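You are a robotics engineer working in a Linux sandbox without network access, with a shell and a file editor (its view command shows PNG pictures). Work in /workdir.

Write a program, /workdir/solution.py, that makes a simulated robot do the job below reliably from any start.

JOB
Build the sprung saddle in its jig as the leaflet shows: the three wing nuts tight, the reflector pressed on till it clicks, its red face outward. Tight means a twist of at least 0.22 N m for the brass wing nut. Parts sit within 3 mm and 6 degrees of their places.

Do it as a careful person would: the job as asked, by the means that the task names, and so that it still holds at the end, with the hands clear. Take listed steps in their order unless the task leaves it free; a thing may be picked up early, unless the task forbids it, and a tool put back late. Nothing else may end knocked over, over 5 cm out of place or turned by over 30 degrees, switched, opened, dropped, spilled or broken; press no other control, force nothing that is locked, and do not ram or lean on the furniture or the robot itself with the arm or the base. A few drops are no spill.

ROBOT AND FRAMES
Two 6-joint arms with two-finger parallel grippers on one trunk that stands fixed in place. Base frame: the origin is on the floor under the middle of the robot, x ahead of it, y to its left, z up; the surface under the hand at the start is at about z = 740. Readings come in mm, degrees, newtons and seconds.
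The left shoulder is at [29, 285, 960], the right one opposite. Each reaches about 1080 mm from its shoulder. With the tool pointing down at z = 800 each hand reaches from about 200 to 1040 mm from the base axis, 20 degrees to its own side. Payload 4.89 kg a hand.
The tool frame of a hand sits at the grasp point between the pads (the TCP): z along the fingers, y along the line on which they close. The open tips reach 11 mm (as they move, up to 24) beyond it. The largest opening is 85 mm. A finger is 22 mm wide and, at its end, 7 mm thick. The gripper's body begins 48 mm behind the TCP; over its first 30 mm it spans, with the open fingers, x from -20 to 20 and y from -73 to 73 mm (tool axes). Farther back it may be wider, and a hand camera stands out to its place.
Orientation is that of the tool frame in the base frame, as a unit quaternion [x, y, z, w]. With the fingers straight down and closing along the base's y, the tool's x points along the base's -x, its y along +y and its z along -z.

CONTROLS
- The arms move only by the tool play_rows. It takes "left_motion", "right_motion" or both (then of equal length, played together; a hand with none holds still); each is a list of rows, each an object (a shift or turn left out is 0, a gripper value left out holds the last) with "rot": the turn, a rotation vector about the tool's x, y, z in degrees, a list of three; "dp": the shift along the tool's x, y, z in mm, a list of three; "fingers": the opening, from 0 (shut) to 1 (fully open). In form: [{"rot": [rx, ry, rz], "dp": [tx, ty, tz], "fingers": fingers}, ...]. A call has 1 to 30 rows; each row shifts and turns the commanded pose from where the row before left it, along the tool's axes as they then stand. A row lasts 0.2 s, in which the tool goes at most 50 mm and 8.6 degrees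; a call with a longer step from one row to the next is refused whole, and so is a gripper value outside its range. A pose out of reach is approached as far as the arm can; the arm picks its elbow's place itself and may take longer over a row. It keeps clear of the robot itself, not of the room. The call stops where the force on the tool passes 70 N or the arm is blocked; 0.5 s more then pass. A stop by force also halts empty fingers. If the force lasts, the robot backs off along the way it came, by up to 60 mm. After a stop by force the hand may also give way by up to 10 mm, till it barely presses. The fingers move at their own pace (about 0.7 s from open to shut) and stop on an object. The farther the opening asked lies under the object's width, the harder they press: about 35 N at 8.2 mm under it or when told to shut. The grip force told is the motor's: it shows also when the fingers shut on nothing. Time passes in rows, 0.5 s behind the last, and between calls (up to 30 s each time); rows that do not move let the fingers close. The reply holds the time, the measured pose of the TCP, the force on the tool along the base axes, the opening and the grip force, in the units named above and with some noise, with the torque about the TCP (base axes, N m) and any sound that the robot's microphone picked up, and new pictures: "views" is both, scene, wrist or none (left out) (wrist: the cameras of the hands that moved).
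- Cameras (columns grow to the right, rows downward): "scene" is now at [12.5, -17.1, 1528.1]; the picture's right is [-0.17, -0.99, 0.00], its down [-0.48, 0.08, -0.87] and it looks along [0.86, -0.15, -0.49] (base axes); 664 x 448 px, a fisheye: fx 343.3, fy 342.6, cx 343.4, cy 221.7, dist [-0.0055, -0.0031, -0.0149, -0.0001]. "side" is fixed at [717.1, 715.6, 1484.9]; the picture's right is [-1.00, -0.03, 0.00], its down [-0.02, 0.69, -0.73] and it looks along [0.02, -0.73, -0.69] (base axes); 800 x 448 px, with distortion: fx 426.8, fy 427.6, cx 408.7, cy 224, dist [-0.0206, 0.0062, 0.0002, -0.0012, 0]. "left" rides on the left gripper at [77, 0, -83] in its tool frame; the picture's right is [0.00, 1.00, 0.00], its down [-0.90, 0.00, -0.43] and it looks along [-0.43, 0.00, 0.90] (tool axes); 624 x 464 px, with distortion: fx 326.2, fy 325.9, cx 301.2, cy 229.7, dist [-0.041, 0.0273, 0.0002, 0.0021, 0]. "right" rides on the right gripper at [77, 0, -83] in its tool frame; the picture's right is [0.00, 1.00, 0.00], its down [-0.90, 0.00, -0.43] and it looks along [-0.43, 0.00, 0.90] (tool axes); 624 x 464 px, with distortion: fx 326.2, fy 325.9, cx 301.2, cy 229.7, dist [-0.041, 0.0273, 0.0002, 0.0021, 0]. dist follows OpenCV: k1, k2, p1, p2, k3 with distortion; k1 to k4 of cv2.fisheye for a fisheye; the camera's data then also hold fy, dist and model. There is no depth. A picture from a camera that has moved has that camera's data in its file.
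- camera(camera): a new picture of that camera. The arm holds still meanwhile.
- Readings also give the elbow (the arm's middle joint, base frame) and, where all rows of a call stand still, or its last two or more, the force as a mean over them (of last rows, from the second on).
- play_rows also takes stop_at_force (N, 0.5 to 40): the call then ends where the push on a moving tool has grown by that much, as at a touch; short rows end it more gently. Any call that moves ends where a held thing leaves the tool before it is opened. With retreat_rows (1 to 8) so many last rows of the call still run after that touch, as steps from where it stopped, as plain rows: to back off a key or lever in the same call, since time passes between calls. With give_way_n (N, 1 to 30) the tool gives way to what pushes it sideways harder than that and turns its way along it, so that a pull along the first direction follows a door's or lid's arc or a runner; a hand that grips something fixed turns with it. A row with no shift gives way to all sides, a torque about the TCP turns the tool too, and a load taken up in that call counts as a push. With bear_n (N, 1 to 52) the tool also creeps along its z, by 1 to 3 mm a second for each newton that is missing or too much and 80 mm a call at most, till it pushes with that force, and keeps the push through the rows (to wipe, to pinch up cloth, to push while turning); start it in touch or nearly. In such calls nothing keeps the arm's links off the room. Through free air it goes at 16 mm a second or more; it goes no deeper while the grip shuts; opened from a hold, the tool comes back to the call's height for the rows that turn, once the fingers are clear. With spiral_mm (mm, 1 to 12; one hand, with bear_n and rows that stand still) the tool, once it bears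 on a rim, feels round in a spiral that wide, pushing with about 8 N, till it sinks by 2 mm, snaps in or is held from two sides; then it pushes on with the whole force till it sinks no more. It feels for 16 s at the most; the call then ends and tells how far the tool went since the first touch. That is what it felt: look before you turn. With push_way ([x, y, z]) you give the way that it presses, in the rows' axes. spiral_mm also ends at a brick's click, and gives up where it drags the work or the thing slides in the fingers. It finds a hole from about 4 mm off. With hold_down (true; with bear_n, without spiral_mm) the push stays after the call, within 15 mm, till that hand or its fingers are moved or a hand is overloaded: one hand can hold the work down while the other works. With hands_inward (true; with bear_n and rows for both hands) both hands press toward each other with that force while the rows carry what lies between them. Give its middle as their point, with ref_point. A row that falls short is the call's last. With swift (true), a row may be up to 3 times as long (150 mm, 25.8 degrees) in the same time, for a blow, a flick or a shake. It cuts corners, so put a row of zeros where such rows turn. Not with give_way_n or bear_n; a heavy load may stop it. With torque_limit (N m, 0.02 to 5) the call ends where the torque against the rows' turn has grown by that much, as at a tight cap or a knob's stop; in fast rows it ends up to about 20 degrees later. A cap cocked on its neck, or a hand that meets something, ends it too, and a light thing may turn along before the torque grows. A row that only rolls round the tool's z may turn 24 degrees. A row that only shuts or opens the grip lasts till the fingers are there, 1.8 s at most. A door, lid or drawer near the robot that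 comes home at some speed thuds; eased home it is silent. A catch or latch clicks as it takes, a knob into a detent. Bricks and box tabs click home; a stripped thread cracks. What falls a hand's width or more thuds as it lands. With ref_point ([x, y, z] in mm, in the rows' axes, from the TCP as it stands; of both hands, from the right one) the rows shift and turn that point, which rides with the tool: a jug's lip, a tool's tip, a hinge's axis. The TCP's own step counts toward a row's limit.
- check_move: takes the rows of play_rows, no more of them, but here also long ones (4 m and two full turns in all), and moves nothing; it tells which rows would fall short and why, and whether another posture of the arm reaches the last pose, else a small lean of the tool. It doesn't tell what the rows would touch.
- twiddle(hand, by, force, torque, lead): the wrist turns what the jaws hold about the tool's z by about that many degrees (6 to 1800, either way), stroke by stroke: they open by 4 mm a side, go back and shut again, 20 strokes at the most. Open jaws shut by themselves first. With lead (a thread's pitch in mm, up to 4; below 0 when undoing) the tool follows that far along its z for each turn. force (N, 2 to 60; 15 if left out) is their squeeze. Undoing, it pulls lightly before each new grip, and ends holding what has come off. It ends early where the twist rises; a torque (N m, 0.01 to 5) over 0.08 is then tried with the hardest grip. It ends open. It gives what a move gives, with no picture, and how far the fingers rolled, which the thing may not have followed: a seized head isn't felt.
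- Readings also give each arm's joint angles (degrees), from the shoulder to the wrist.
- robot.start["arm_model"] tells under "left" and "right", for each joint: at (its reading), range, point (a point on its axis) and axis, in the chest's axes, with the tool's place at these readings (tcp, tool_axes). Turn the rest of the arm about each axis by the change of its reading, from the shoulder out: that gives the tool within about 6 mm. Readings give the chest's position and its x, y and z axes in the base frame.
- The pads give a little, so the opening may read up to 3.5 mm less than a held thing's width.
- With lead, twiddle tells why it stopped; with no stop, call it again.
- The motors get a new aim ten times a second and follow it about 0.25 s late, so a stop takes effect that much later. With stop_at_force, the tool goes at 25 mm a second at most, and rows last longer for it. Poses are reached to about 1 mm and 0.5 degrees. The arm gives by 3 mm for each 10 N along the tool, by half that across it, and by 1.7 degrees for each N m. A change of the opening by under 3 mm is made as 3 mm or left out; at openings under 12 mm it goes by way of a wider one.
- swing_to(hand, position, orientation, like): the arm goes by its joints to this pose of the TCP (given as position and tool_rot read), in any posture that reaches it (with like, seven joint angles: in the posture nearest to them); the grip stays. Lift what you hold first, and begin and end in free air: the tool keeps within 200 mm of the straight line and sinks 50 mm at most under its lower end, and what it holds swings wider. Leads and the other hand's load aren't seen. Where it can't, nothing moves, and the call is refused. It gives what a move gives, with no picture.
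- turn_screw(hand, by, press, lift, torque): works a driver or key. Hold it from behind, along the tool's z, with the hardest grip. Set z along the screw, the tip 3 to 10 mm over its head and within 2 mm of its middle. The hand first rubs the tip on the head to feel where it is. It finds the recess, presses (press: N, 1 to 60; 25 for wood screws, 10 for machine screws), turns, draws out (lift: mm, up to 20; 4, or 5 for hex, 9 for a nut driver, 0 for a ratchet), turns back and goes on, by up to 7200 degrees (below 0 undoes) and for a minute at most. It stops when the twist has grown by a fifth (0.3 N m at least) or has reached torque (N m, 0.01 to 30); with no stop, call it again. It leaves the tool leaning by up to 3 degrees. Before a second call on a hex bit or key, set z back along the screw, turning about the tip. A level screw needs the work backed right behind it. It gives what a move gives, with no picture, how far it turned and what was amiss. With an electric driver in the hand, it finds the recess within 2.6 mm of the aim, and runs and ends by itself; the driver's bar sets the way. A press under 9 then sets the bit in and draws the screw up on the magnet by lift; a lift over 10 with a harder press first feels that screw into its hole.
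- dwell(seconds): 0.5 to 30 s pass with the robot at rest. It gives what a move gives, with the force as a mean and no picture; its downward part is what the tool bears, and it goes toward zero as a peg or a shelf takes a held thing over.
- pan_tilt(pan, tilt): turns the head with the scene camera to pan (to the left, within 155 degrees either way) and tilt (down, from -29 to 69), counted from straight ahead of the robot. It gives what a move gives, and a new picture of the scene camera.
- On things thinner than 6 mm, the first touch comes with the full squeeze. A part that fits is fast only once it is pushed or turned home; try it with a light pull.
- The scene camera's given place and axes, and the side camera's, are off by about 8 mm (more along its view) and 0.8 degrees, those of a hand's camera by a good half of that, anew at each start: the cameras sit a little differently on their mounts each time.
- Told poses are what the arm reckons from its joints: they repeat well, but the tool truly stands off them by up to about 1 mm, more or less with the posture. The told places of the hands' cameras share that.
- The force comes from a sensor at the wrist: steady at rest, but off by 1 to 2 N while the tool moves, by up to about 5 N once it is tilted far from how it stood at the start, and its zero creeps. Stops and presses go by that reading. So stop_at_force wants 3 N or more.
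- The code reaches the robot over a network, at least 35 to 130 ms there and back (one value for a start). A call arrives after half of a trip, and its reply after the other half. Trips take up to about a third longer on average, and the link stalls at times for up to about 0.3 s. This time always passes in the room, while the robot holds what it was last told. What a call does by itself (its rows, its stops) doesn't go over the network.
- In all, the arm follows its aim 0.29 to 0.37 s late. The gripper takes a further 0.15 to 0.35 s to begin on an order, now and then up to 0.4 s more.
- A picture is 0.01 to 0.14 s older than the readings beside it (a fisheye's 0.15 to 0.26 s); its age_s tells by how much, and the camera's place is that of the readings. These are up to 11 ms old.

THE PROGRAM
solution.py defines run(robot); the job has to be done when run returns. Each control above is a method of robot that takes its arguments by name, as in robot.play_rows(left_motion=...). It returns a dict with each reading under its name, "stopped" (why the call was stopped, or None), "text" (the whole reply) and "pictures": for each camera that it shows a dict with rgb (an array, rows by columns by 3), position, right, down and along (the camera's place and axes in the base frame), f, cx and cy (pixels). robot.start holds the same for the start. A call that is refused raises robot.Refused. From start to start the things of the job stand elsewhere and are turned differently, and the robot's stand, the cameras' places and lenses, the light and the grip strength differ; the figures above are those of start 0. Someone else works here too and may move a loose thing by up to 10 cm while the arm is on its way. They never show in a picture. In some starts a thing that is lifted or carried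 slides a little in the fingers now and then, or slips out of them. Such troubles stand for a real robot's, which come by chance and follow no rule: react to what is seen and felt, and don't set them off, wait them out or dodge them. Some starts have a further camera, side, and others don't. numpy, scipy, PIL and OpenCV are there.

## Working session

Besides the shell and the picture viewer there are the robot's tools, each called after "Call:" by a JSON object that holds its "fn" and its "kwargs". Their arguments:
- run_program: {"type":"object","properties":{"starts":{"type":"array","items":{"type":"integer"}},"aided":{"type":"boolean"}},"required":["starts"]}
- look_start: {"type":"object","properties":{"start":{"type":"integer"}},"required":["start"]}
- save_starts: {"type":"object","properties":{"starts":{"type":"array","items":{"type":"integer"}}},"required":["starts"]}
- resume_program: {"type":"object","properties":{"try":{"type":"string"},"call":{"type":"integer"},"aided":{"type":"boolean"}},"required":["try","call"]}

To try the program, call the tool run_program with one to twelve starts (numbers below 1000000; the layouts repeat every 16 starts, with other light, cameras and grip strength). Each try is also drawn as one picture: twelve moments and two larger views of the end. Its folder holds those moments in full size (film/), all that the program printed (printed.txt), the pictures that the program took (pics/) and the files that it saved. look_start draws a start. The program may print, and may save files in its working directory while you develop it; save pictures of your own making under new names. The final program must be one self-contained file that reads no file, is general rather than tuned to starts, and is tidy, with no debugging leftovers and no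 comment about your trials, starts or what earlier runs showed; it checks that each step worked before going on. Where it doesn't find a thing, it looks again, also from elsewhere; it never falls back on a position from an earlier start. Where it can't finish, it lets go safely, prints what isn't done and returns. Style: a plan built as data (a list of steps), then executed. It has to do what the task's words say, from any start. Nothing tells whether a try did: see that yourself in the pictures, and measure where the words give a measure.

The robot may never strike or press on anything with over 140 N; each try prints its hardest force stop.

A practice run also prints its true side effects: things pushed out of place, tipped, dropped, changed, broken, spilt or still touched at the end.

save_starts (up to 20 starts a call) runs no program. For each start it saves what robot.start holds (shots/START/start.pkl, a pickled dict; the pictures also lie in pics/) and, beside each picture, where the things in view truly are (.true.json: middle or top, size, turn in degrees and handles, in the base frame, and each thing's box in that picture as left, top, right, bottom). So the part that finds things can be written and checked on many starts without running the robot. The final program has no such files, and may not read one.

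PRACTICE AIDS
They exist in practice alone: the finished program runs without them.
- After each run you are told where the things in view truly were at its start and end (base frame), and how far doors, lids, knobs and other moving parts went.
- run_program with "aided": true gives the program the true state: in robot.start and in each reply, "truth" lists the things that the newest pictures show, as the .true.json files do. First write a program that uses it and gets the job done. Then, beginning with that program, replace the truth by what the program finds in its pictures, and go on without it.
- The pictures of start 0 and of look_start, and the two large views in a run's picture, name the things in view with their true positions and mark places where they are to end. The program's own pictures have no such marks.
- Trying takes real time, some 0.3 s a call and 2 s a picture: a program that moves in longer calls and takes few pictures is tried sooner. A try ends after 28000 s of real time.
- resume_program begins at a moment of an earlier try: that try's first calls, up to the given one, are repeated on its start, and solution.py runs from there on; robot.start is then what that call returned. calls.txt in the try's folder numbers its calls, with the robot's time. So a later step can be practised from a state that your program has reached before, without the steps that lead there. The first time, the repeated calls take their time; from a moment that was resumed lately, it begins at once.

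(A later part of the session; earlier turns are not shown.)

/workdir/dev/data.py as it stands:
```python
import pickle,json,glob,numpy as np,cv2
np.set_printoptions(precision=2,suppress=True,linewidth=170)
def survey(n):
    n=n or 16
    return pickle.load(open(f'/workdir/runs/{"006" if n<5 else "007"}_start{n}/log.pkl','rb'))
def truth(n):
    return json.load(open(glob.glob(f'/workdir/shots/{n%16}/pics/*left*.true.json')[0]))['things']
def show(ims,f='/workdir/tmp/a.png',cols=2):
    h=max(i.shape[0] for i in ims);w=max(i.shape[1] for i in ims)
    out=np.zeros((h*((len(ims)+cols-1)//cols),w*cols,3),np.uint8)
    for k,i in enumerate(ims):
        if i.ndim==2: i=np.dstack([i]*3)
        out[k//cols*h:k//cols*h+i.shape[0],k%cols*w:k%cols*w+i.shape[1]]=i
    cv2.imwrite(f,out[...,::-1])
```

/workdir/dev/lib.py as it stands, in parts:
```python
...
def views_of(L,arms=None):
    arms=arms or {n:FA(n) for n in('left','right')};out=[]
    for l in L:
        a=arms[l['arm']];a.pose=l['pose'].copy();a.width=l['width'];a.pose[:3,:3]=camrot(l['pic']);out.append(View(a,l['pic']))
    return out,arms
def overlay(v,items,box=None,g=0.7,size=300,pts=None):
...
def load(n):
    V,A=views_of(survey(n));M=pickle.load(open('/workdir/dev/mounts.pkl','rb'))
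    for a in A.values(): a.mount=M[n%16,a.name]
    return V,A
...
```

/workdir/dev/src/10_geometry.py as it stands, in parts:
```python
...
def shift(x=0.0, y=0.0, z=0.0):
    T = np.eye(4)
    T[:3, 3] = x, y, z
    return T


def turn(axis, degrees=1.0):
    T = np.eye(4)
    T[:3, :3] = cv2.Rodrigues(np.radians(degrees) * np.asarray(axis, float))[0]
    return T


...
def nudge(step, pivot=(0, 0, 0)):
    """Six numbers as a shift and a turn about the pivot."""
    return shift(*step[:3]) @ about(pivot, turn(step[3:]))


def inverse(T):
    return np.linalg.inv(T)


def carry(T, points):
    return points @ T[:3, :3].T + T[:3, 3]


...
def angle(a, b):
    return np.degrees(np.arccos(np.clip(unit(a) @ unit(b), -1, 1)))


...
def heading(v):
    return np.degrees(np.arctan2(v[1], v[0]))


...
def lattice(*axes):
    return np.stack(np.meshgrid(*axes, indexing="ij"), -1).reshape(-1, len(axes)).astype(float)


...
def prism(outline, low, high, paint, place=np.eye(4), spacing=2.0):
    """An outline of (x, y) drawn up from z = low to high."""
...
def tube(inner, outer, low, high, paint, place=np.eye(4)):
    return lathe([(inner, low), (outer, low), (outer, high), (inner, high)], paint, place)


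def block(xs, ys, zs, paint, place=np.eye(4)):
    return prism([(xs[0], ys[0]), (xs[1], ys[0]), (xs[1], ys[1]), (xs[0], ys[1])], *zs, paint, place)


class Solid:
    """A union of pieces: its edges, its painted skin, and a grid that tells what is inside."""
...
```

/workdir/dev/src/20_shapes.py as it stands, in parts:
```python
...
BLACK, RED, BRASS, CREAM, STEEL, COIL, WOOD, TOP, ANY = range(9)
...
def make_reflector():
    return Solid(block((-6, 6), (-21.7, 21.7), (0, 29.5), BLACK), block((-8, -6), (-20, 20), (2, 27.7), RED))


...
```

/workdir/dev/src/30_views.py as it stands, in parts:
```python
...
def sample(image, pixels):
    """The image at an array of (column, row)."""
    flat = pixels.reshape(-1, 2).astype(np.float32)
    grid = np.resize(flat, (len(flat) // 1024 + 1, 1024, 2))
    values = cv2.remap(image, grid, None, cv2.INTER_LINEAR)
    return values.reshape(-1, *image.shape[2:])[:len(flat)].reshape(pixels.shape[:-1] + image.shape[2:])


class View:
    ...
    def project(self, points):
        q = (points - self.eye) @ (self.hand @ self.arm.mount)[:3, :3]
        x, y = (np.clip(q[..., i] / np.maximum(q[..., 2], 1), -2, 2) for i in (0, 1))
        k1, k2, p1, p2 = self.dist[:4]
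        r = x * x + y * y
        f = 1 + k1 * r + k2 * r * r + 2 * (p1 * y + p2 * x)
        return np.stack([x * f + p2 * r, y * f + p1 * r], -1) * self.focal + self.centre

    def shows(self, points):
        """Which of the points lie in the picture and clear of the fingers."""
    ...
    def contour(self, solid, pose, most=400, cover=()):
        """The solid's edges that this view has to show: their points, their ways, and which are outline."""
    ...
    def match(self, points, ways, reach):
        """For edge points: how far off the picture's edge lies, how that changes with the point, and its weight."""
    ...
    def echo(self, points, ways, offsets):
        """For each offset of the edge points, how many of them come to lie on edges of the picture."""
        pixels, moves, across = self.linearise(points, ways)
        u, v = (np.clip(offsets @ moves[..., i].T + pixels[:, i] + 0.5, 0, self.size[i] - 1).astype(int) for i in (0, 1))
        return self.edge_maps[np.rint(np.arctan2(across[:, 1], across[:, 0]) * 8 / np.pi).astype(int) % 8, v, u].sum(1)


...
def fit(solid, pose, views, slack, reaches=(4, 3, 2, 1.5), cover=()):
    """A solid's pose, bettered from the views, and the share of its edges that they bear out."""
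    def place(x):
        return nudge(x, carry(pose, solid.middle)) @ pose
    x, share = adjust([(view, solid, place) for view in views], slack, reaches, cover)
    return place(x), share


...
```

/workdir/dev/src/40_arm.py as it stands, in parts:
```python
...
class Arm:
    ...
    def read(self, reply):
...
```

```bash
cd /workdir && cat >> dev/lib.py <<'EOF'
def logviews(f,tags=None):
    out=[]
    for l in pickle.load(open(f,'rb')):
        if tags and l['tag'] not in tags: continue
        v=views_of([l])[0][0];v.arm.mount=l['mount'];v.l=l;out.append(v)
    return out
def fitdims(make,x0,groups,free=None,Rs=(5,3,2,1.5,1.5),prior=0.05,slack=(3,3,.3,.3,.3,3)):
    """groups: [views,pose]; make(**x)->Solid"""
    from scipy.spatial import cKDTree
    x=dict(x0);free=free or list(x0)
    for R in Rs:
        S=make(**x);E=S.edges;D=[];key=lambda E:np.c_[E[:,0],E[:,1]*3,E[:,2]*3,E[:,3]*3];tree=cKDTree(E[:,0])
        for k in free:
            E2=make(**{**x,k:x[k]+0.02}).edges;d=(E2[cKDTree(key(E2)).query(key(E))[1],0]-E[:,0])/0.02;d[np.linalg.norm(d,axis=1)>4]=0;D.append(d)
        A=[];B=[];W=[];G=len(groups)
        for gi,g in enumerate(groups):
            T=g[1]
            for v in g[0]:
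                P,Wy,o=v.contour(S,T,3000)
                if not len(P): continue
                i=tree.query(carry(inverse(T),P))[1];off,pull,w=v.match(P,Wy,R);J=np.zeros((len(P),6*G));J[:,6*gi:6*gi+6]=np.c_[pull,np.radians(np.cross(P-T[:3,3],pull))]
                A.append(np.c_[np.array([np.sum((d[i]@T[:3,:3].T)*pull,1) for d in D]).T,J]);B.append(off);W.append(w*(.4+.6*o))
        A,B,W=map(np.concatenate,(A,B,W));dx=np.zeros(A.shape[1]);pr=np.diag(np.r_[[prior]*len(free),np.tile(1/np.square(slack),G)])
        for _ in range(6):
            w=W/(1+((B-A@dx)/(R/3))**2);dx=np.linalg.solve(A.T@(A*w[:,None])+pr,A.T@(B*w))
        for k,d in zip(free,dx): x[k]+=d
        for gi,g in enumerate(groups): g[1]=nudge(dx[len(free)+6*gi:][:6],g[1][:3,3])@g[1]
    print({k:round(float(v),2) for k,v in x.items()},'med',np.median(np.abs(B[W>0.3])).round(2),(W>0.3).mean().round(2))
    return x
EOF
cat > /tmp/t.py <<'EOF'
exec(open('/workdir/dev/lib.py').read())
vs=logviews('runs/014_start18/log.pkl',['refl']);T=vs[0].l['guess']
def mk(t,l,h,lt,ll,l0,l1): return Solid(block((-t,t),(-l,l),(0,h),BLACK),block((-t-lt,-t),(-ll,ll),(l0,l1),RED))
g=[[vs,T]];x=fitdims(mk,dict(t=6.6,l=21.7,h=29.5,lt=2.7,ll=20,l0=2,l1=27.7),g);print(g[0][1][:3,3])
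ims=[overlay(v,[(mk(**x),g[0][1])],size=400,g=.5) for v in vs]
SH=pickle.load(open('dev/shells.pkl','rb'))
big=[]
for n in (2,5):
    V,A=load(n);F=SH[n,'left']
    acc=[]
    U,W=np.meshgrid(np.arange(-720,720),np.arange(-300,350));P=carry(F,np.dstack([U,W,0*U]).astype(float))
    for v in V[2:]:
        im=sample(v.rgb,v.project(P)).astype(float);ok=cv2.resize(v.shows(P[::5,::5].reshape(-1,3)).reshape(P[::5,::5].shape[:2]).astype(np.uint8),U.shape[::-1])>0;im[~ok]=np.nan;acc.append(im)
    im=np.nan_to_num(np.nanmedian(acc,0)).astype(np.uint8)
    for a in range(-700,720,100): cv2.line(im,(a+720,0),(a+720,650),(0,255,255),1);cv2.putText(im,str(a),(a+720,10),0,.4,(255,255,0))
    for a in range(-300,350,100): cv2.line(im,(0,a+300),(1440,a+300),(0,255,255),1);cv2.putText(im,str(a),(0,a+300),0,.4,(255,255,0))
    big.append(im)
show(ims,'tmp/b.png',3);show(big,cols=1)
EOF
python /tmp/t.py 2>&1 | grep -v Warn
```

```text
  im=np.nan_to_num(np.nanmedian(acc,0)).astype(np.uint8)
{'t': 6.39, 'l': 21.32, 'h': 30.47, 'lt': 2.91, 'll': 19.57, 'l0': 2.67, 'l1': 28.34} med 0.24 0.89
[794.84 251.29 748.63]
```

View /workdir/tmp/a.png

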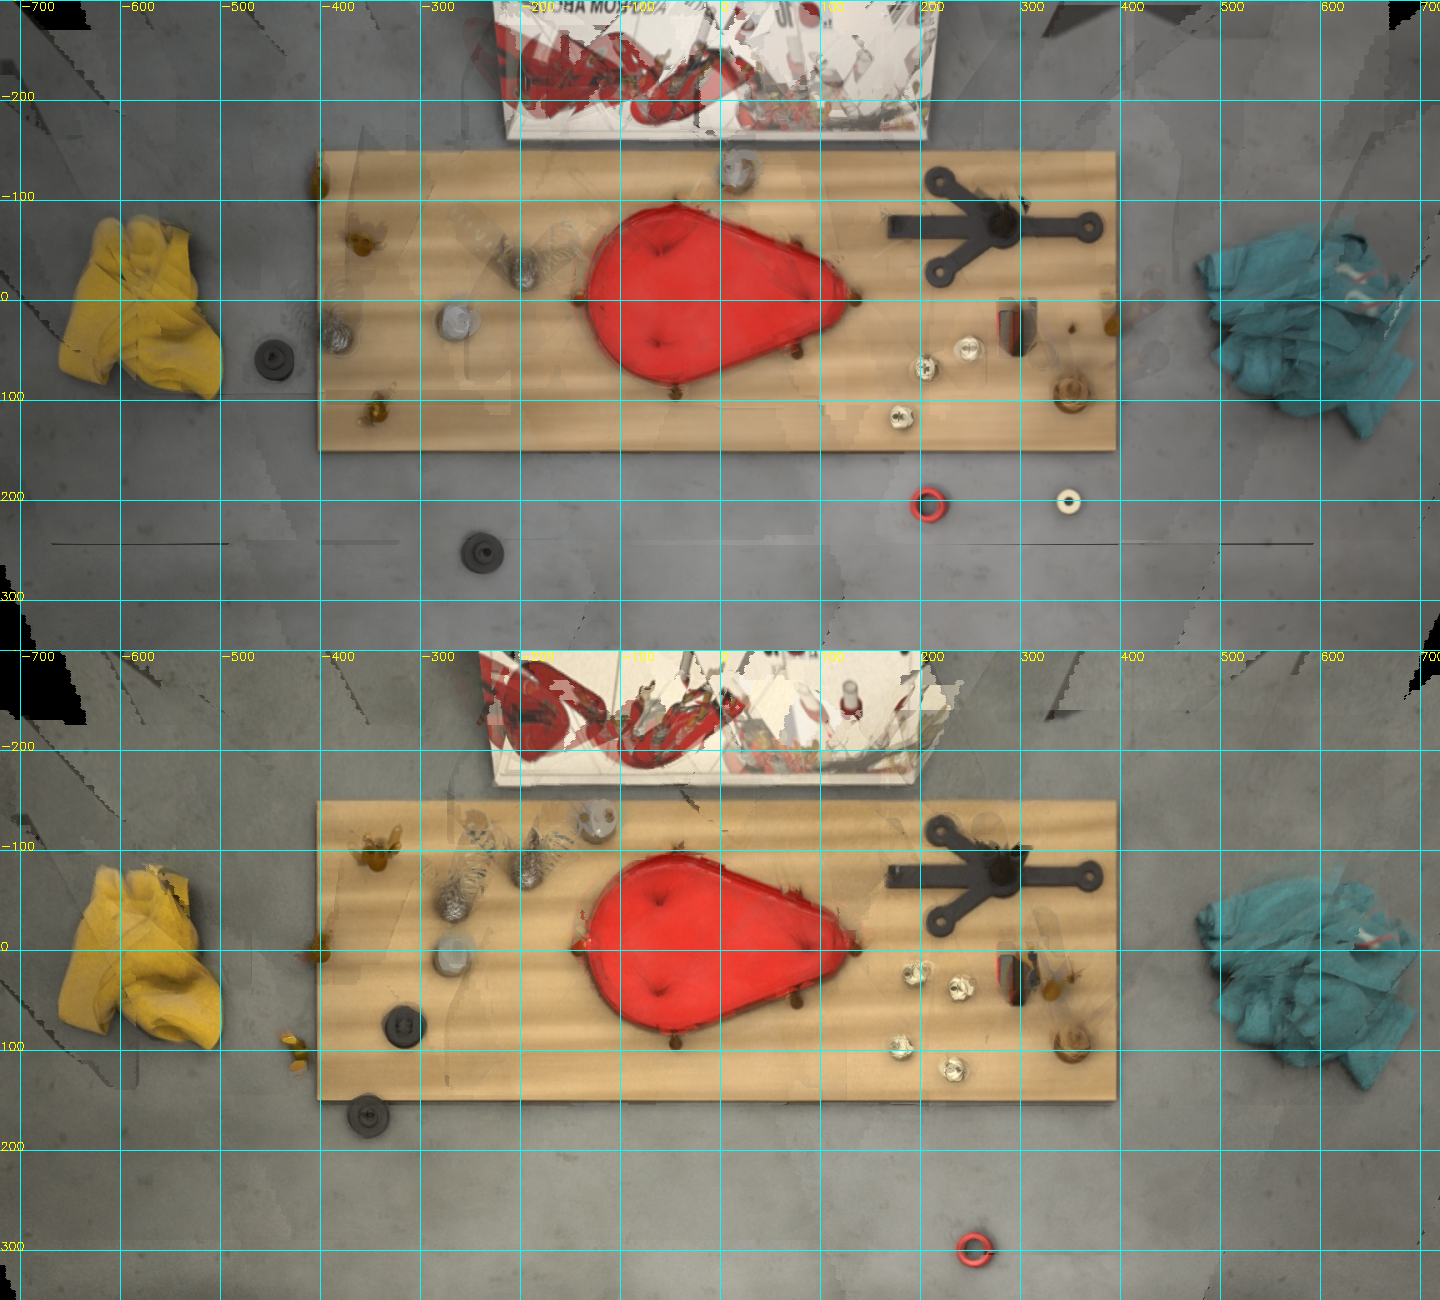

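```bash
cd /workdir && sed -i 's/return Solid(block((-6, 6), (-21.7, 21.7), (0, 29.5), BLACK), block((-8, -6), (-20, 20), (2, 27.7), RED))/return Solid(block((-6.5, 6.5), (-21.5, 21.5), (0, 30), BLACK), block((-9.4, -6.5), (-19.6, 19.6), (2.2, 27.8), RED))/' dev/src/20_shapes.py; cat > /tmp/t.py <<'EOF'
exec(open('/workdir/dev/lib.py').read())
SH=pickle.load(open('dev/shells.pkl','rb'));R={}
peg=Solid(tube(0,6.3,0,20,WOOD));hold=Solid(tube(12.5,18.7,0,13.6,WOOD));pin=Solid(tube(0,3.5,0,14,WOOD))
leaf=Solid(prism([(-210,0),(210,0),(210,297),(-210,297)],-1,0,ANY,spacing=10),cell=10)
ims=[]
for n in range(16):
    V,A=load(n)
    for a in A.values():
        F=SH[n,a.name];vs=[v for v in V if v.arm is a]
        for k,(S,p) in enumerate([(peg,(-44.5,93.5)),(peg,(77,51)),(peg,(-142,0)),(peg,(135,0)),(hold,(351.5,95)),(pin,(351.5,30))]):
            T,s=fit(S,F@shift(*p),vs,(3,3,3,.01,.01,.01))
            if s>.3:R.setdefault(k,[]).append((inverse(F)@T)[:3,3])
    F=SH[n,'left'];best=[];off=lattice(np.arange(-40,41,2),np.arange(-20,21,1),[0])
    for lean in range(8,32,2):
      for yaw in (-3,-1.5,0,1.5,3):
        T=F@shift(0,-165,-9)@turn(Z,yaw)@turn(X,90+lean);o=off@F[:3,:3].T
        e=sum(v.echo(*v.contour(leaf,T,300)[:2],o) for v in (V[0],V[1],V[2],V[3],V[8],V[9],V[10],V[11],V[12],V[13]));best.append((e.max(),shift(*o[e.argmax()])@T))
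    T,s=fit(leaf,max(best,key=lambda b:b[0])[1],V,(5,5,1,2,2,2));Q=inverse(F)@T
    print(n,Q[:3,3],round(heading(Q[:3,0]),1),round(angle(Q[:3,1],Z),1),round(s,2))
    if n in(2,5): ims+=[overlay(v,[(leaf,T)],'all') for v in (V[8],V[11],V[12])]
for k in R: print(k,np.median(R[k],0),np.std(R[k],0),len(R[k]))
show(ims,cols=3)
EOF
python /tmp/t.py 2>&1 | grep -v Warn
```

```text
0 [  -3.84 -165.09   -5.75] -0.0 27.0 0.77
1 [  -3.87 -164.83   -6.16] -0.2 26.6 0.71
2 [  -3.97 -163.59   -3.29] -0.2 28.0 0.78
3 [ -21.79 -173.31   -4.07] 0.0 26.0 0.53
4 [  -3.1  -166.44   -7.73] -0.2 23.6 0.69
5 [ -15.56 -171.55   -4.95] 0.1 27.3 0.82
6 [  -3.76 -164.63   -4.75] 0.0 27.9 0.89
7 [  -4.   -165.88   -5.68] 0.1 26.9 0.7
8 [ -19.82 -173.7    -5.49] -0.6 28.1 0.83
9 [ -15.22 -172.47   -5.63] 0.6 23.2 0.48
10 [  -3.86 -164.49   -5.59] -0.0 28.6 0.79
11 [  -3.79 -166.98   -6.23] -0.0 31.7 0.56
12 [  12.56 -174.57   -5.01] 0.5 25.3 0.8
13 [  -3.43 -165.74   -5.03] 0.1 27.2 0.75
14 [  -3.9  -164.08   -6.51] -0.3 28.5 0.53
15 [  -3.89 -164.26   -4.89] 0.0 27.6 0.82
0 [-44.93  94.22  -0.22] [0.34 0.19 0.78] 32
1 [76.37 53.15 -0.29] [0.28 0.23 0.57] 32
3 [135.41   0.62  -0.19] [0.24 0.26 0.37] 16
4 [351.33  95.44   0.3 ] [0.26 0.76 0.79] 16
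5 [351.33  30.46   0.67] [0.21 1.04 0.94] 12
2 [-143.11    0.51    0.39] [0.24 0.2  0.55] 16
```

View /workdir/tmp/a.png

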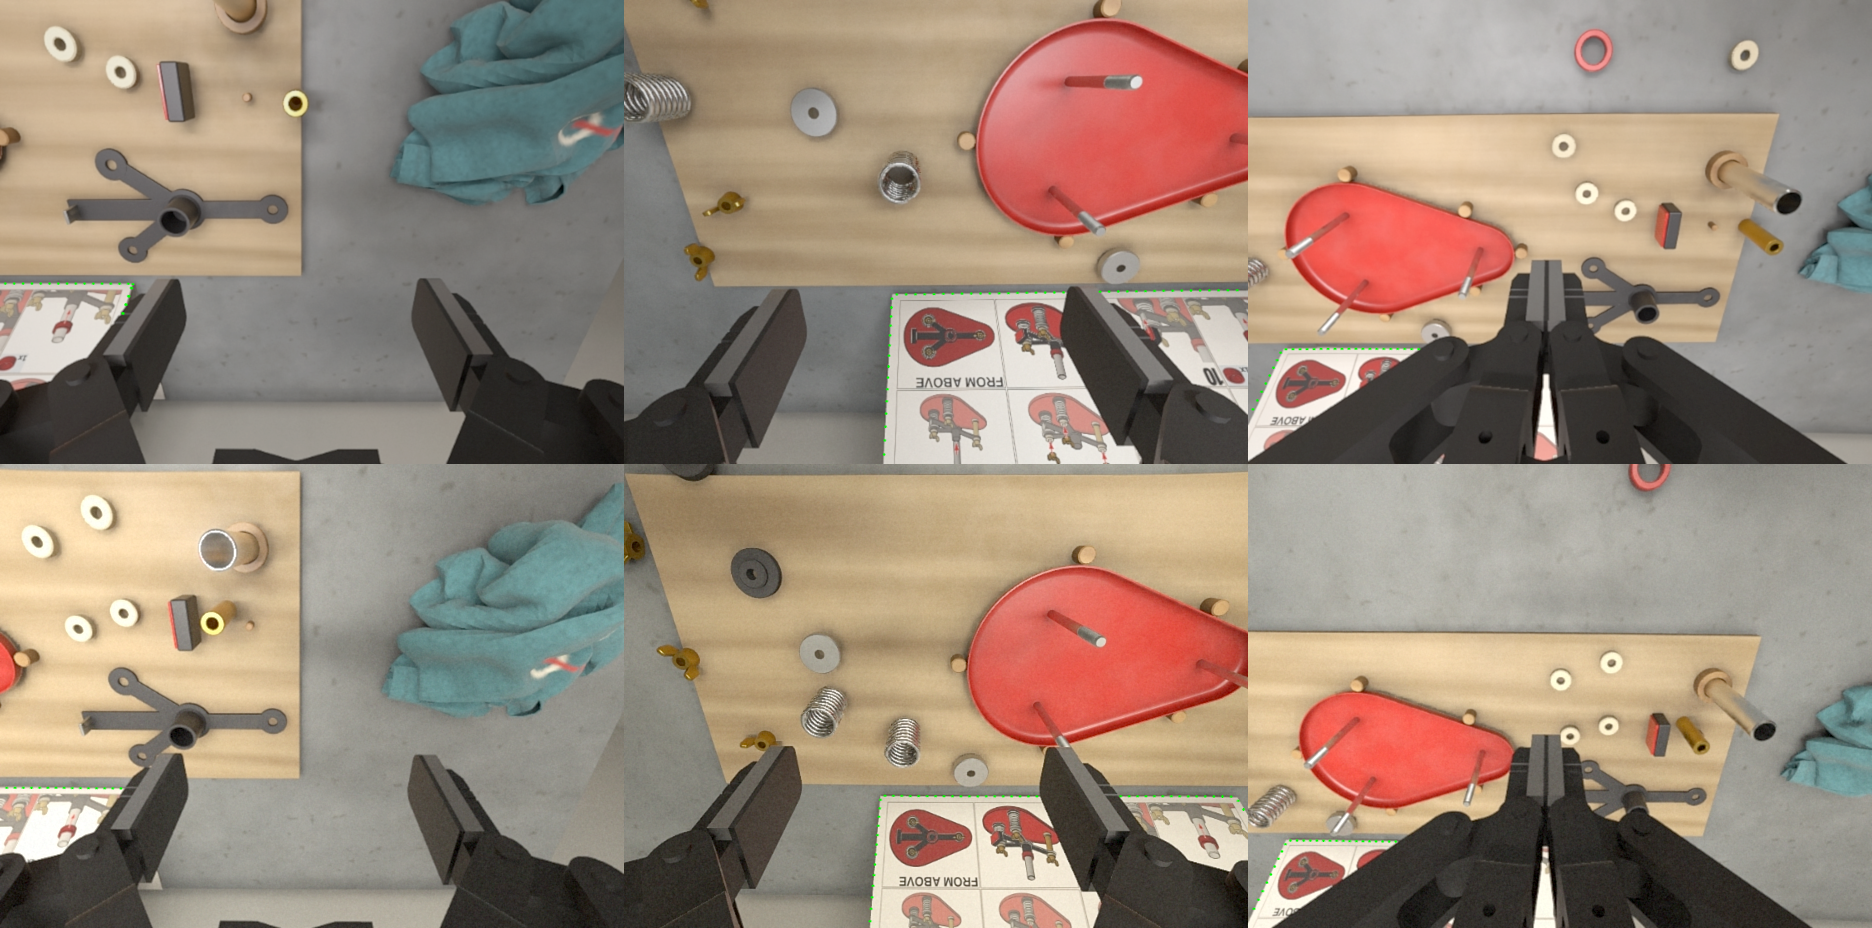

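```bash
cd /workdir && ls -la . dev dev/src runs && cat dev/src/10_geometry.py dev/src/20_shapes.py
```

```text
.:
total 64
drwxr-xr-x  8 agent agent  4096 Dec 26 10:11 .
drwxr-xr-x 22 root  root   4096 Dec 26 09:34 ..
drwxr-xr-x  3 agent agent  4096 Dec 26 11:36 dev
drwxr-xr-x  2 agent agent  4096 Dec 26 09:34 pics
drwxr-xr-x 29 agent agent  4096 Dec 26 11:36 runs
drwxr-xr-x 22 agent agent  4096 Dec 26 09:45 shots
-rw-r--r--  1 agent agent 30883 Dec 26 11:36 solution.py
drwxr-xr-x  3 agent agent  4096 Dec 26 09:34 start0
drwxr-xr-x  2 agent agent  4096 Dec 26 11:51 tmp

dev:
total 96
drwxr-xr-x 3 agent agent 4096 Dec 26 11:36 .
drwxr-xr-x 8 agent agent 4096 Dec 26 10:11 ..
-rw-r--r-- 1 agent agent 2650 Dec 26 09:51 ba.py
-rw-r--r-- 1 agent agent  695 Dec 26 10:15 data.py
-rw-r--r-- 1 agent agent 4788 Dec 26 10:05 dims.py
-rw-r--r-- 1 agent agent 5398 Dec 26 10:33 ex1.py
-rw-r--r-- 1 agent agent  908 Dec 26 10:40 ex2.py
-rw-r--r-- 1 agent agent 1352 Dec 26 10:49 ex3.py
-rw-r--r-- 1 agent agent  600 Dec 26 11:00 ex4.py
-rw-r--r-- 1 agent agent 2218 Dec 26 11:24 ex5.py
-rw-r--r-- 1 agent agent  535 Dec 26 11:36 ex6.py
-rw-r--r-- 1 agent agent 4972 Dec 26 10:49 exbase.py
-rw-r--r-- 1 agent agent 1652 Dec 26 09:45 exlib.py
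-rw-r--r-- 1 agent agent 4606 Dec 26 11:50 lib.py
-rw-r--r-- 1 agent agent 5445 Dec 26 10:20 mounts.pkl
-rw-r--r-- 1 agent agent 1595 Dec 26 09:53 rect.py
-rw-r--r-- 1 agent agent 5445 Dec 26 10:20 shells.pkl
drwxr-xr-x 2 agent agent 4096 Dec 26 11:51 src

dev/src:
total 44
drwxr-xr-x 2 agent agent 4096 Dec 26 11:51 .
drwxr-xr-x 3 agent agent 4096 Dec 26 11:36 ..
-rw-r--r-- 1 agent agent 8436 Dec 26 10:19 10_geometry.py
-rw-r--r-- 1 agent agent 4331 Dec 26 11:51 20_shapes.py
-rw-r--r-- 1 agent agent 7943 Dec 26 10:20 30_views.py
-rw-r--r-- 1 agent agent 4678 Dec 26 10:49 40_arm.py

runs:
total 116
drwxr-xr-x 29 agent agent 4096 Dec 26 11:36 .
drwxr-xr-x  8 agent agent 4096 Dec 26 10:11 ..
drwxr-xr-x  4 agent agent 4096 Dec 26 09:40 002_start0
drwxr-xr-x  4 agent agent 4096 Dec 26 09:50 004_start0
drwxr-xr-x  4 agent agent 4096 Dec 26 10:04 005_start0
drwxr-xr-x  4 agent agent 4096 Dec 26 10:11 006_start1
drwxr-xr-x  4 agent agent 4096 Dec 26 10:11 006_start2
drwxr-xr-x  4 agent agent 4096 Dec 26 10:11 006_start3
drwxr-xr-x  4 agent agent 4096 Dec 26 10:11 006_start4
drwxr-xr-x  4 agent agent 4096 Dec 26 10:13 007_start10
drwxr-xr-x  4 agent agent 4096 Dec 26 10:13 007_start11
drwxr-xr-x  4 agent agent 4096 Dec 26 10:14 007_start12
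drwxr-xr-x  4 agent agent 4096 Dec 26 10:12 007_start13
drwxr-xr-x  4 agent agent 4096 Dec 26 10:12 007_start14
drwxr-xr-x  4 agent agent 4096 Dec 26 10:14 007_start15
drwxr-xr-x  4 agent agent 4096 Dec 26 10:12 007_start16
drwxr-xr-x  4 agent agent 4096 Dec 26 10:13 007_start5
drwxr-xr-x  4 agent agent 4096 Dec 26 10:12 007_start6
drwxr-xr-x  4 agent agent 4096 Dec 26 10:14 007_start7
drwxr-xr-x  4 agent agent 4096 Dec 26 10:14 007_start8
drwxr-xr-x  4 agent agent 4096 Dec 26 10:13 007_start9
drwxr-xr-x  4 agent agent 4096 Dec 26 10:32 008_start18
drwxr-xr-x  4 agent agent 4096 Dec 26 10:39 009_start18
drwxr-xr-x  4 agent agent 4096 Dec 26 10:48 010_start18
drwxr-xr-x  4 agent agent 4096 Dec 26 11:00 011_start18
drwxr-xr-x  4 agent agent 4096 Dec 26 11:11 012_start18
drwxr-xr-x  4 agent agent 4096 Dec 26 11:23 013_start18
drwxr-xr-x  4 agent agent 4096 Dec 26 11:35 014_start18
drwxr-xr-x  4 agent agent 4096 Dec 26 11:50 015_start18
from functools import cached_property

import cv2
import numpy as np
from scipy.spatial.transform import Rotation

X, Y, Z = np.eye(3)


# ---------------------------------------------------------------- poses (4 x 4, mm and degrees)

def unit(v):
    return v / np.maximum(np.linalg.norm(v, axis=-1, keepdims=True), 1e-9)


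def shift(x=0.0, y=0.0, z=0.0):
    T = np.eye(4)
    T[:3, 3] = x, y, z
    return T


def turn(axis, degrees=1.0):
    T = np.eye(4)
    T[:3, :3] = cv2.Rodrigues(np.radians(degrees) * np.asarray(axis, float))[0]
    return T


def about(point, T):
    return shift(*point) @ T @ shift(*-np.asarray(point))


def nudge(step, pivot=(0, 0, 0)):
    """Six numbers as a shift and a turn about the pivot."""
    return shift(*step[:3]) @ about(pivot, turn(step[3:]))


def inverse(T):
    return np.linalg.inv(T)


def carry(T, points):
    return points @ T[:3, :3].T + T[:3, 3]


def rotvec(T):
    return np.degrees(Rotation.from_matrix(T[:3, :3]).as_rotvec())


def angle(a, b):
    return np.degrees(np.arccos(np.clip(unit(a) @ unit(b), -1, 1)))


def align(a, b):
    """The least turn that takes direction a to direction b."""
    axis = np.cross(a, b)
    return turn(unit(axis) if np.linalg.norm(axis) > 1e-9 else unit(np.cross(a, [0.8, 0.6, 0.01])), angle(a, b))


def heading(v):
    return np.degrees(np.arctan2(v[1], v[0]))


def apart(a, b):
    """The level distance between two points."""
    return np.hypot(a[0] - b[0], a[1] - b[1])


def lattice(*axes):
    return np.stack(np.meshgrid(*axes, indexing="ij"), -1).reshape(-1, len(axes)).astype(float)


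def thin(count, most):
    """Indices of at most so many of count items, evenly spread."""
    return np.linspace(0, count - 1, min(count, most)).astype(int)


# ---------------------------------------------------------------- solids

def polygon_distance(corners, points):
    """Signed distance of plane points from a polygon, below zero inside."""
    near, inside = np.full(len(points), np.inf), np.zeros(len(points), bool)
    for a, b in zip(corners, np.roll(corners, -1, 0)):
        e, w = b - a, points - a
        if a[0] != 0 or b[0] != 0:
            near = np.minimum(near, np.linalg.norm(w - np.clip(w @ e / (e @ e), 0, 1)[:, None] * e, axis=1))
        if e[1] != 0:
            inside ^= ((a[1] > points[:, 1]) != (b[1] > points[:, 1])) & (w[:, 0] < e[0] * w[:, 1] / e[1])
    return np.where(inside, -near, near)


def sides(corners, spacing):
    """For each side of a counter-clockwise polygon: its start, points along it, its way and its outward normal."""
    for a, b in zip(corners, np.roll(corners, -1, 0)):
        n = max(1, round(np.linalg.norm(b - a) / spacing))
        way = unit(b - a)
        yield a, a + np.outer((np.arange(n) + 0.5) / n, b - a), way, np.array([way[1], -way[0]])


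class Piece:
    """A swept polygon. edges: rows of (point, way, the normals of both faces); skin: rows of (point, normal)."""

    def __init__(self, edges, skin, distance, paint, place):
        edges, skin = np.array(edges, float), np.array(skin, float)
        self.edges, self.skin = edges @ place[:3, :3].T, skin @ place[:3, :3].T
        self.edges[:, 0] += place[:3, 3]
        self.skin[:, 0] += place[:3, 3]
        self.paint = paint
        self.distance = lambda points: distance(carry(inverse(place), points))


def lathe(profile, paint, place=np.eye(4), spacing=2.0):
    """A profile of (radius, height) turned about z."""
    profile = np.array(profile, float)
    faces = list(sides(profile, spacing))
    edges, skin = [], []

    def spun(v, a):
        return v[0] * np.cos(a), v[0] * np.sin(a), v[1]

    def ring(radius):
        return np.linspace(0, 2 * np.pi, max(6, round(2 * np.pi * radius / spacing)), endpoint=False)

    for (corner, points, way, normal), (_, _, _, before) in zip(faces, faces[-1:] + faces):
        if corner[0] > 0:
            edges += [(spun(corner, a), (-np.sin(a), np.cos(a), 0), spun(before, a), spun(normal, a))
                      for a in ring(corner[0])]
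        for p in points[points[:, 0] > 0]:
            skin += [(spun(p, a), spun(normal, a)) for a in ring(p[0])]
            if normal[0] > 0.5:
                half = np.pi / 36
                edges += [(spun(p, a), spun(way, a), spun(normal, a - half), spun(normal, a + half))
                          for a in np.arange(36) * 2 * half]
    return Piece(edges, skin, lambda q: polygon_distance(profile, np.c_[np.hypot(q[:, 0], q[:, 1]), q[:, 2]]),
                 paint, place)


def prism(outline, low, high, paint, place=np.eye(4), spacing=2.0):
    """An outline of (x, y) drawn up from z = low to high."""
    outline = np.array(outline, float) + [1e-6, 0]
    faces = list(sides(outline, spacing))
    n = max(1, round((high - low) / spacing))
    levels = low + (np.arange(n) + 0.5) / n * (high - low)
    edges, skin = [], []
    for (corner, points, way, normal), (_, _, _, before) in zip(faces, faces[-1:] + faces):
        edges += [((*corner, z), Z, (*before, 0), (*normal, 0)) for z in levels]
        edges += [((*p, z), (*way, 0), (*normal, 0), cap) for p in points for z, cap in ((low, -Z), (high, Z))]
        skin += [((*p, z), (*normal, 0)) for p in points for z in levels]
    (x0, y0), (x1, y1) = outline.min(0), outline.max(0)
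    grid = np.mgrid[x0 + spacing / 2:x1:spacing, y0 + spacing / 2:y1:spacing].reshape(2, -1).T
    skin += [((*p, z), cap) for p in grid[polygon_distance(outline, grid) < 0] for z, cap in ((low, -Z), (high, Z))]

    def distance(q):
        d = np.c_[polygon_distance(outline, q[:, :2]), np.maximum(low - q[:, 2], q[:, 2] - high)]
        return np.linalg.norm(np.maximum(d, 0), axis=1) + np.minimum(d.max(1), 0)
    return Piece(edges, skin, distance, paint, place)


def tube(inner, outer, low, high, paint, place=np.eye(4)):
    return lathe([(inner, low), (outer, low), (outer, high), (inner, high)], paint, place)


def block(xs, ys, zs, paint, place=np.eye(4)):
    return prism([(xs[0], ys[0]), (xs[1], ys[0]), (xs[1], ys[1]), (xs[0], ys[1])], *zs, paint, place)


class Solid:
    """A union of pieces: its edges, its painted skin, and a grid that tells what is inside."""

    def __init__(self, *pieces, cell=0.6):
        edges, skin, paint = [], [], []
        for piece in pieces:
            e, s = piece.edges, piece.skin
            for other in pieces:
                if other is not piece:
                    off = 0.2 * unit(e[:, 2] - e[:, 3])
                    e = e[np.minimum(other.distance(e[:, 0] + off), other.distance(e[:, 0] - off)) > 0]
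                    s = s[other.distance(s[:, 0] + 0.2 * s[:, 1]) > 0]
            edges.append(e)
            skin.append(s)
            paint += [piece.paint] * len(s)
        self.edges, self.skin, self.paint = np.concatenate(edges), np.concatenate(skin), np.array(paint)
        self.sharp = np.sum(self.edges[:, 2] * self.edges[:, 3], 1) < 0.8
        self.points = np.r_[self.edges[self.sharp, 0], self.skin[:, 0]]
        self.low, self.high, self.cell = self.points.min(0), self.points.max(0), cell
        self.middle, self.radius = (self.low + self.high) / 2, np.linalg.norm(self.high - self.low) / 2
        self.filled = np.zeros(((self.high - self.low) / cell).astype(int) + 2, bool)
        for piece in pieces:
            first, last = ((f(piece.edges[:, 0], 0) - self.low) / cell for f in (np.min, np.max))
            cells = np.mgrid[tuple(slice(max(0, int(a)), int(b) + 1) for a, b in zip(first, last))].reshape(3, -1).T
            cells = cells[piece.distance(self.low + (cells + 0.5) * cell) < -0.55 * cell]
            self.filled[tuple(cells.T)] = True

    def hides(self, points, eye):
        """Which of the points, in the solid's own frame, it hides from the eye."""
        way = unit(eye - points) + 1e-9
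        ends = np.sort([(self.low - points) / way, (self.high - points) / way], 0)
        enter, leave = np.maximum(ends[0].max(1), 0.8), ends[1].min(1)
        hidden, through = np.zeros(len(points), bool), np.flatnonzero(leave > enter)
        if len(through):
            steps = np.arange(0, (leave - enter).max(), 2 * self.cell)
            t = np.minimum(enter[through, None] + steps, leave[through, None])
            cells = (points[through, None] + t[..., None] * way[through, None] - self.low) / self.cell
            hidden[through] = self.filled[tuple(np.maximum(cells, 0).astype(int).transpose(2, 0, 1))].any(1)
        return hidden


# ---------------------------------------------------------------- the kit, the jig and the hand as solids
# A part's origin is the middle of its foot as assembled, z up; x points to the saddle's nose.

BLACK, RED, BRASS, CREAM, STEEL, COIL, WOOD, TOP, ANY = range(9)
STUDS = {"nose": (86.2, 0.0), "rear left": (-62.0, 45.0), "rear right": (-62.0, -45.0)}
STUD_TOP, SHELL_FLOOR, BOARD_THICK, PLATE = 91.6, 3.0, 9.0, 3.0
TAB_X, TAB_TOP = -106.0, 21.5
BOARD = (-400.0, 396.0, -150.0, 150.0)


def chamfered(inner, outer, height, c):
    return [(inner, 0), (outer - 1.5 * c, 0), (outer, c), (outer, height - c), (outer - 1.5 * c, height),
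            (inner, height)]


def make_frame():
    pieces = [tube(11.5, 14.5, PLATE, 34, BLACK), tube(0, 21, 0, PLATE, BLACK),
              block((-115, 0), (-11.1, 11.1), (0, PLATE), BLACK),
              block((TAB_X - 1.25, TAB_X + 1.25), (-7, 7), (PLATE, TAB_TOP), ANY)]
    for p in STUDS.values():
        pieces += [tube(4.9, 15, 0, PLATE, BLACK, shift(*p)),
                   block((0, np.hypot(*p) - 8), (-9.1, 9.1), (0, PLATE), BLACK, turn(Z, heading(p)))]
    return Solid(*pieces, cell=1.0)


def make_nut():
    wing = [(7, 2.5), (17.7, 8.8), (19, 19.6), (17.1, 22), (11.5, 22), (7, 11.3)]
    return Solid(lathe([(4.3, 0), (9.8, 0), (8, 12.7), (4.3, 12.7)], BRASS, spacing=1.5),
                 *[prism(wing, -1.8, 1.8, BRASS, turn(Z, a) @ turn(X, 90), 1.5) for a in (0, 180)])


def make_reflector():
    return Solid(block((-6.5, 6.5), (-21.5, 21.5), (0, 30), BLACK), block((-9.4, -6.5), (-19.6, 19.6), (2.2, 27.8), RED))


def make_shell():
    """The tray as its floor and the top edge of its rim, and the three studs."""
    joint = np.arccos(50.2 / 140.2)
    outline = [(-48.8 + 84.7 * np.cos(a), 84.7 * np.sin(a)) for a in np.linspace(joint, 2 * np.pi - joint, 40)]
    outline += [(91.4 + 34.5 * np.cos(a), 34.5 * np.sin(a)) for a in np.linspace(-joint, joint, 16)]
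    tray = prism(outline, 0, SHELL_FLOOR, RED, spacing=5)
    tray.edges = tray.edges[tray.edges[:, 3, 2] > 0.9]
    tray.edges[:, 0, 2] = 15.4
    stud = [(0, 0), (3.95, 0), (3.95, STUD_TOP - 0.7), (3.1, STUD_TOP), (0, STUD_TOP)]
    return Solid(tray, *[lathe(stud, ANY, shift(*p)) for p in STUDS.values()], cell=1.2)


SOLIDS = {
    "buffer": Solid(lathe(chamfered(4.55, 11.95, 9.8, 0.9), CREAM, spacing=1.5)),
    "seat": Solid(lathe([(4.55, 0), (18.4, 0), (20, 1.1), (20, 7.7), (18.4, 8.8), (11.7, 8.8), (11.7, 12.1),
                         (10.1, 13.2), (4.55, 13.2)], BLACK)),
    "spacer": Solid(lathe(chamfered(4.6, 8.9, 54, 0.4), BRASS)),
    "spring": Solid(lathe([(12.7, 1), (14, 0), (15.1, 0), (16.5, 1), (16.5, 46.5), (15.1, 47.5), (14, 47.5),
                           (12.7, 46.5)], COIL), cell=0.8),
    "cup": Solid(lathe([(4.5, 0), (10.1, 0), (11.7, 1.1), (11.7, 4.4), (18.95, 4.4), (18.95, 11.2), (17.2, 12.4),
                        (4.5, 12.4)], STEEL)),
    "frame": make_frame(),
    "nut": make_nut(),
    "post": Solid(lathe(chamfered(9.55, 10.95, 104.8, 0.4), ANY)),
    "collar": Solid(lathe(chamfered(11.45, 16.95, 13.8, 0.7), RED)),
    "reflector": make_reflector(),
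}
SHELL = make_shell()
SLOT = Solid(block((-1.8, 1.8), (-7.6, 7.6), (0, 0.4), ANY))


def pad(place=np.eye(4)):
    """A finger's origin is the middle of its pad's end, with y from the pad's face outward."""
    outline = [(-11, -37.5), (11, -37.5), (11, -3), (10.1, -0.9), (8, 0), (-8, 0), (-10.1, -0.9), (-11, -3)]
    return prism(outline, -6.65, -0.05, BLACK, place @ turn(X, 90))


KNUCKLE = [(0, -40), (-13, -60), (-13, -78), (53, -78), (29, -45.5), (14, -44.5), (11, -38.5)]
FINGER = Solid(pad(), block((-7.5, 7.5), (6, 13), (-42, -7), BLACK),
               prism(KNUCKLE, -13.5, 13.5, BLACK, turn(Z, 90) @ turn(X, 90), 3), cell=0.8)
PALM = Solid(block((-20, 20), (-40, 40), (-100, -48), BLACK), block((-57, -30), (-16, 16), (-120, -82), BLACK),
             block((36, 93), (-16, 16), (-122, -81), BLACK), tube(0, 42, -190, -98, BLACK), cell=3.0)
NOMINAL_MOUNT = shift(77, 0, -83) @ turn(Y, -25.5) @ turn(Z, 90)


def tip_reach(width):
    """How far the finger tips reach beyond the TCP at this opening."""
    return np.sqrt(57.15 ** 2 - (width / 2 - 5.6) ** 2) - 32.7


def finger_poses(width):
    return [turn(Z, side) @ shift(0, width / 2, tip_reach(width)) for side in (0, 180)]
```

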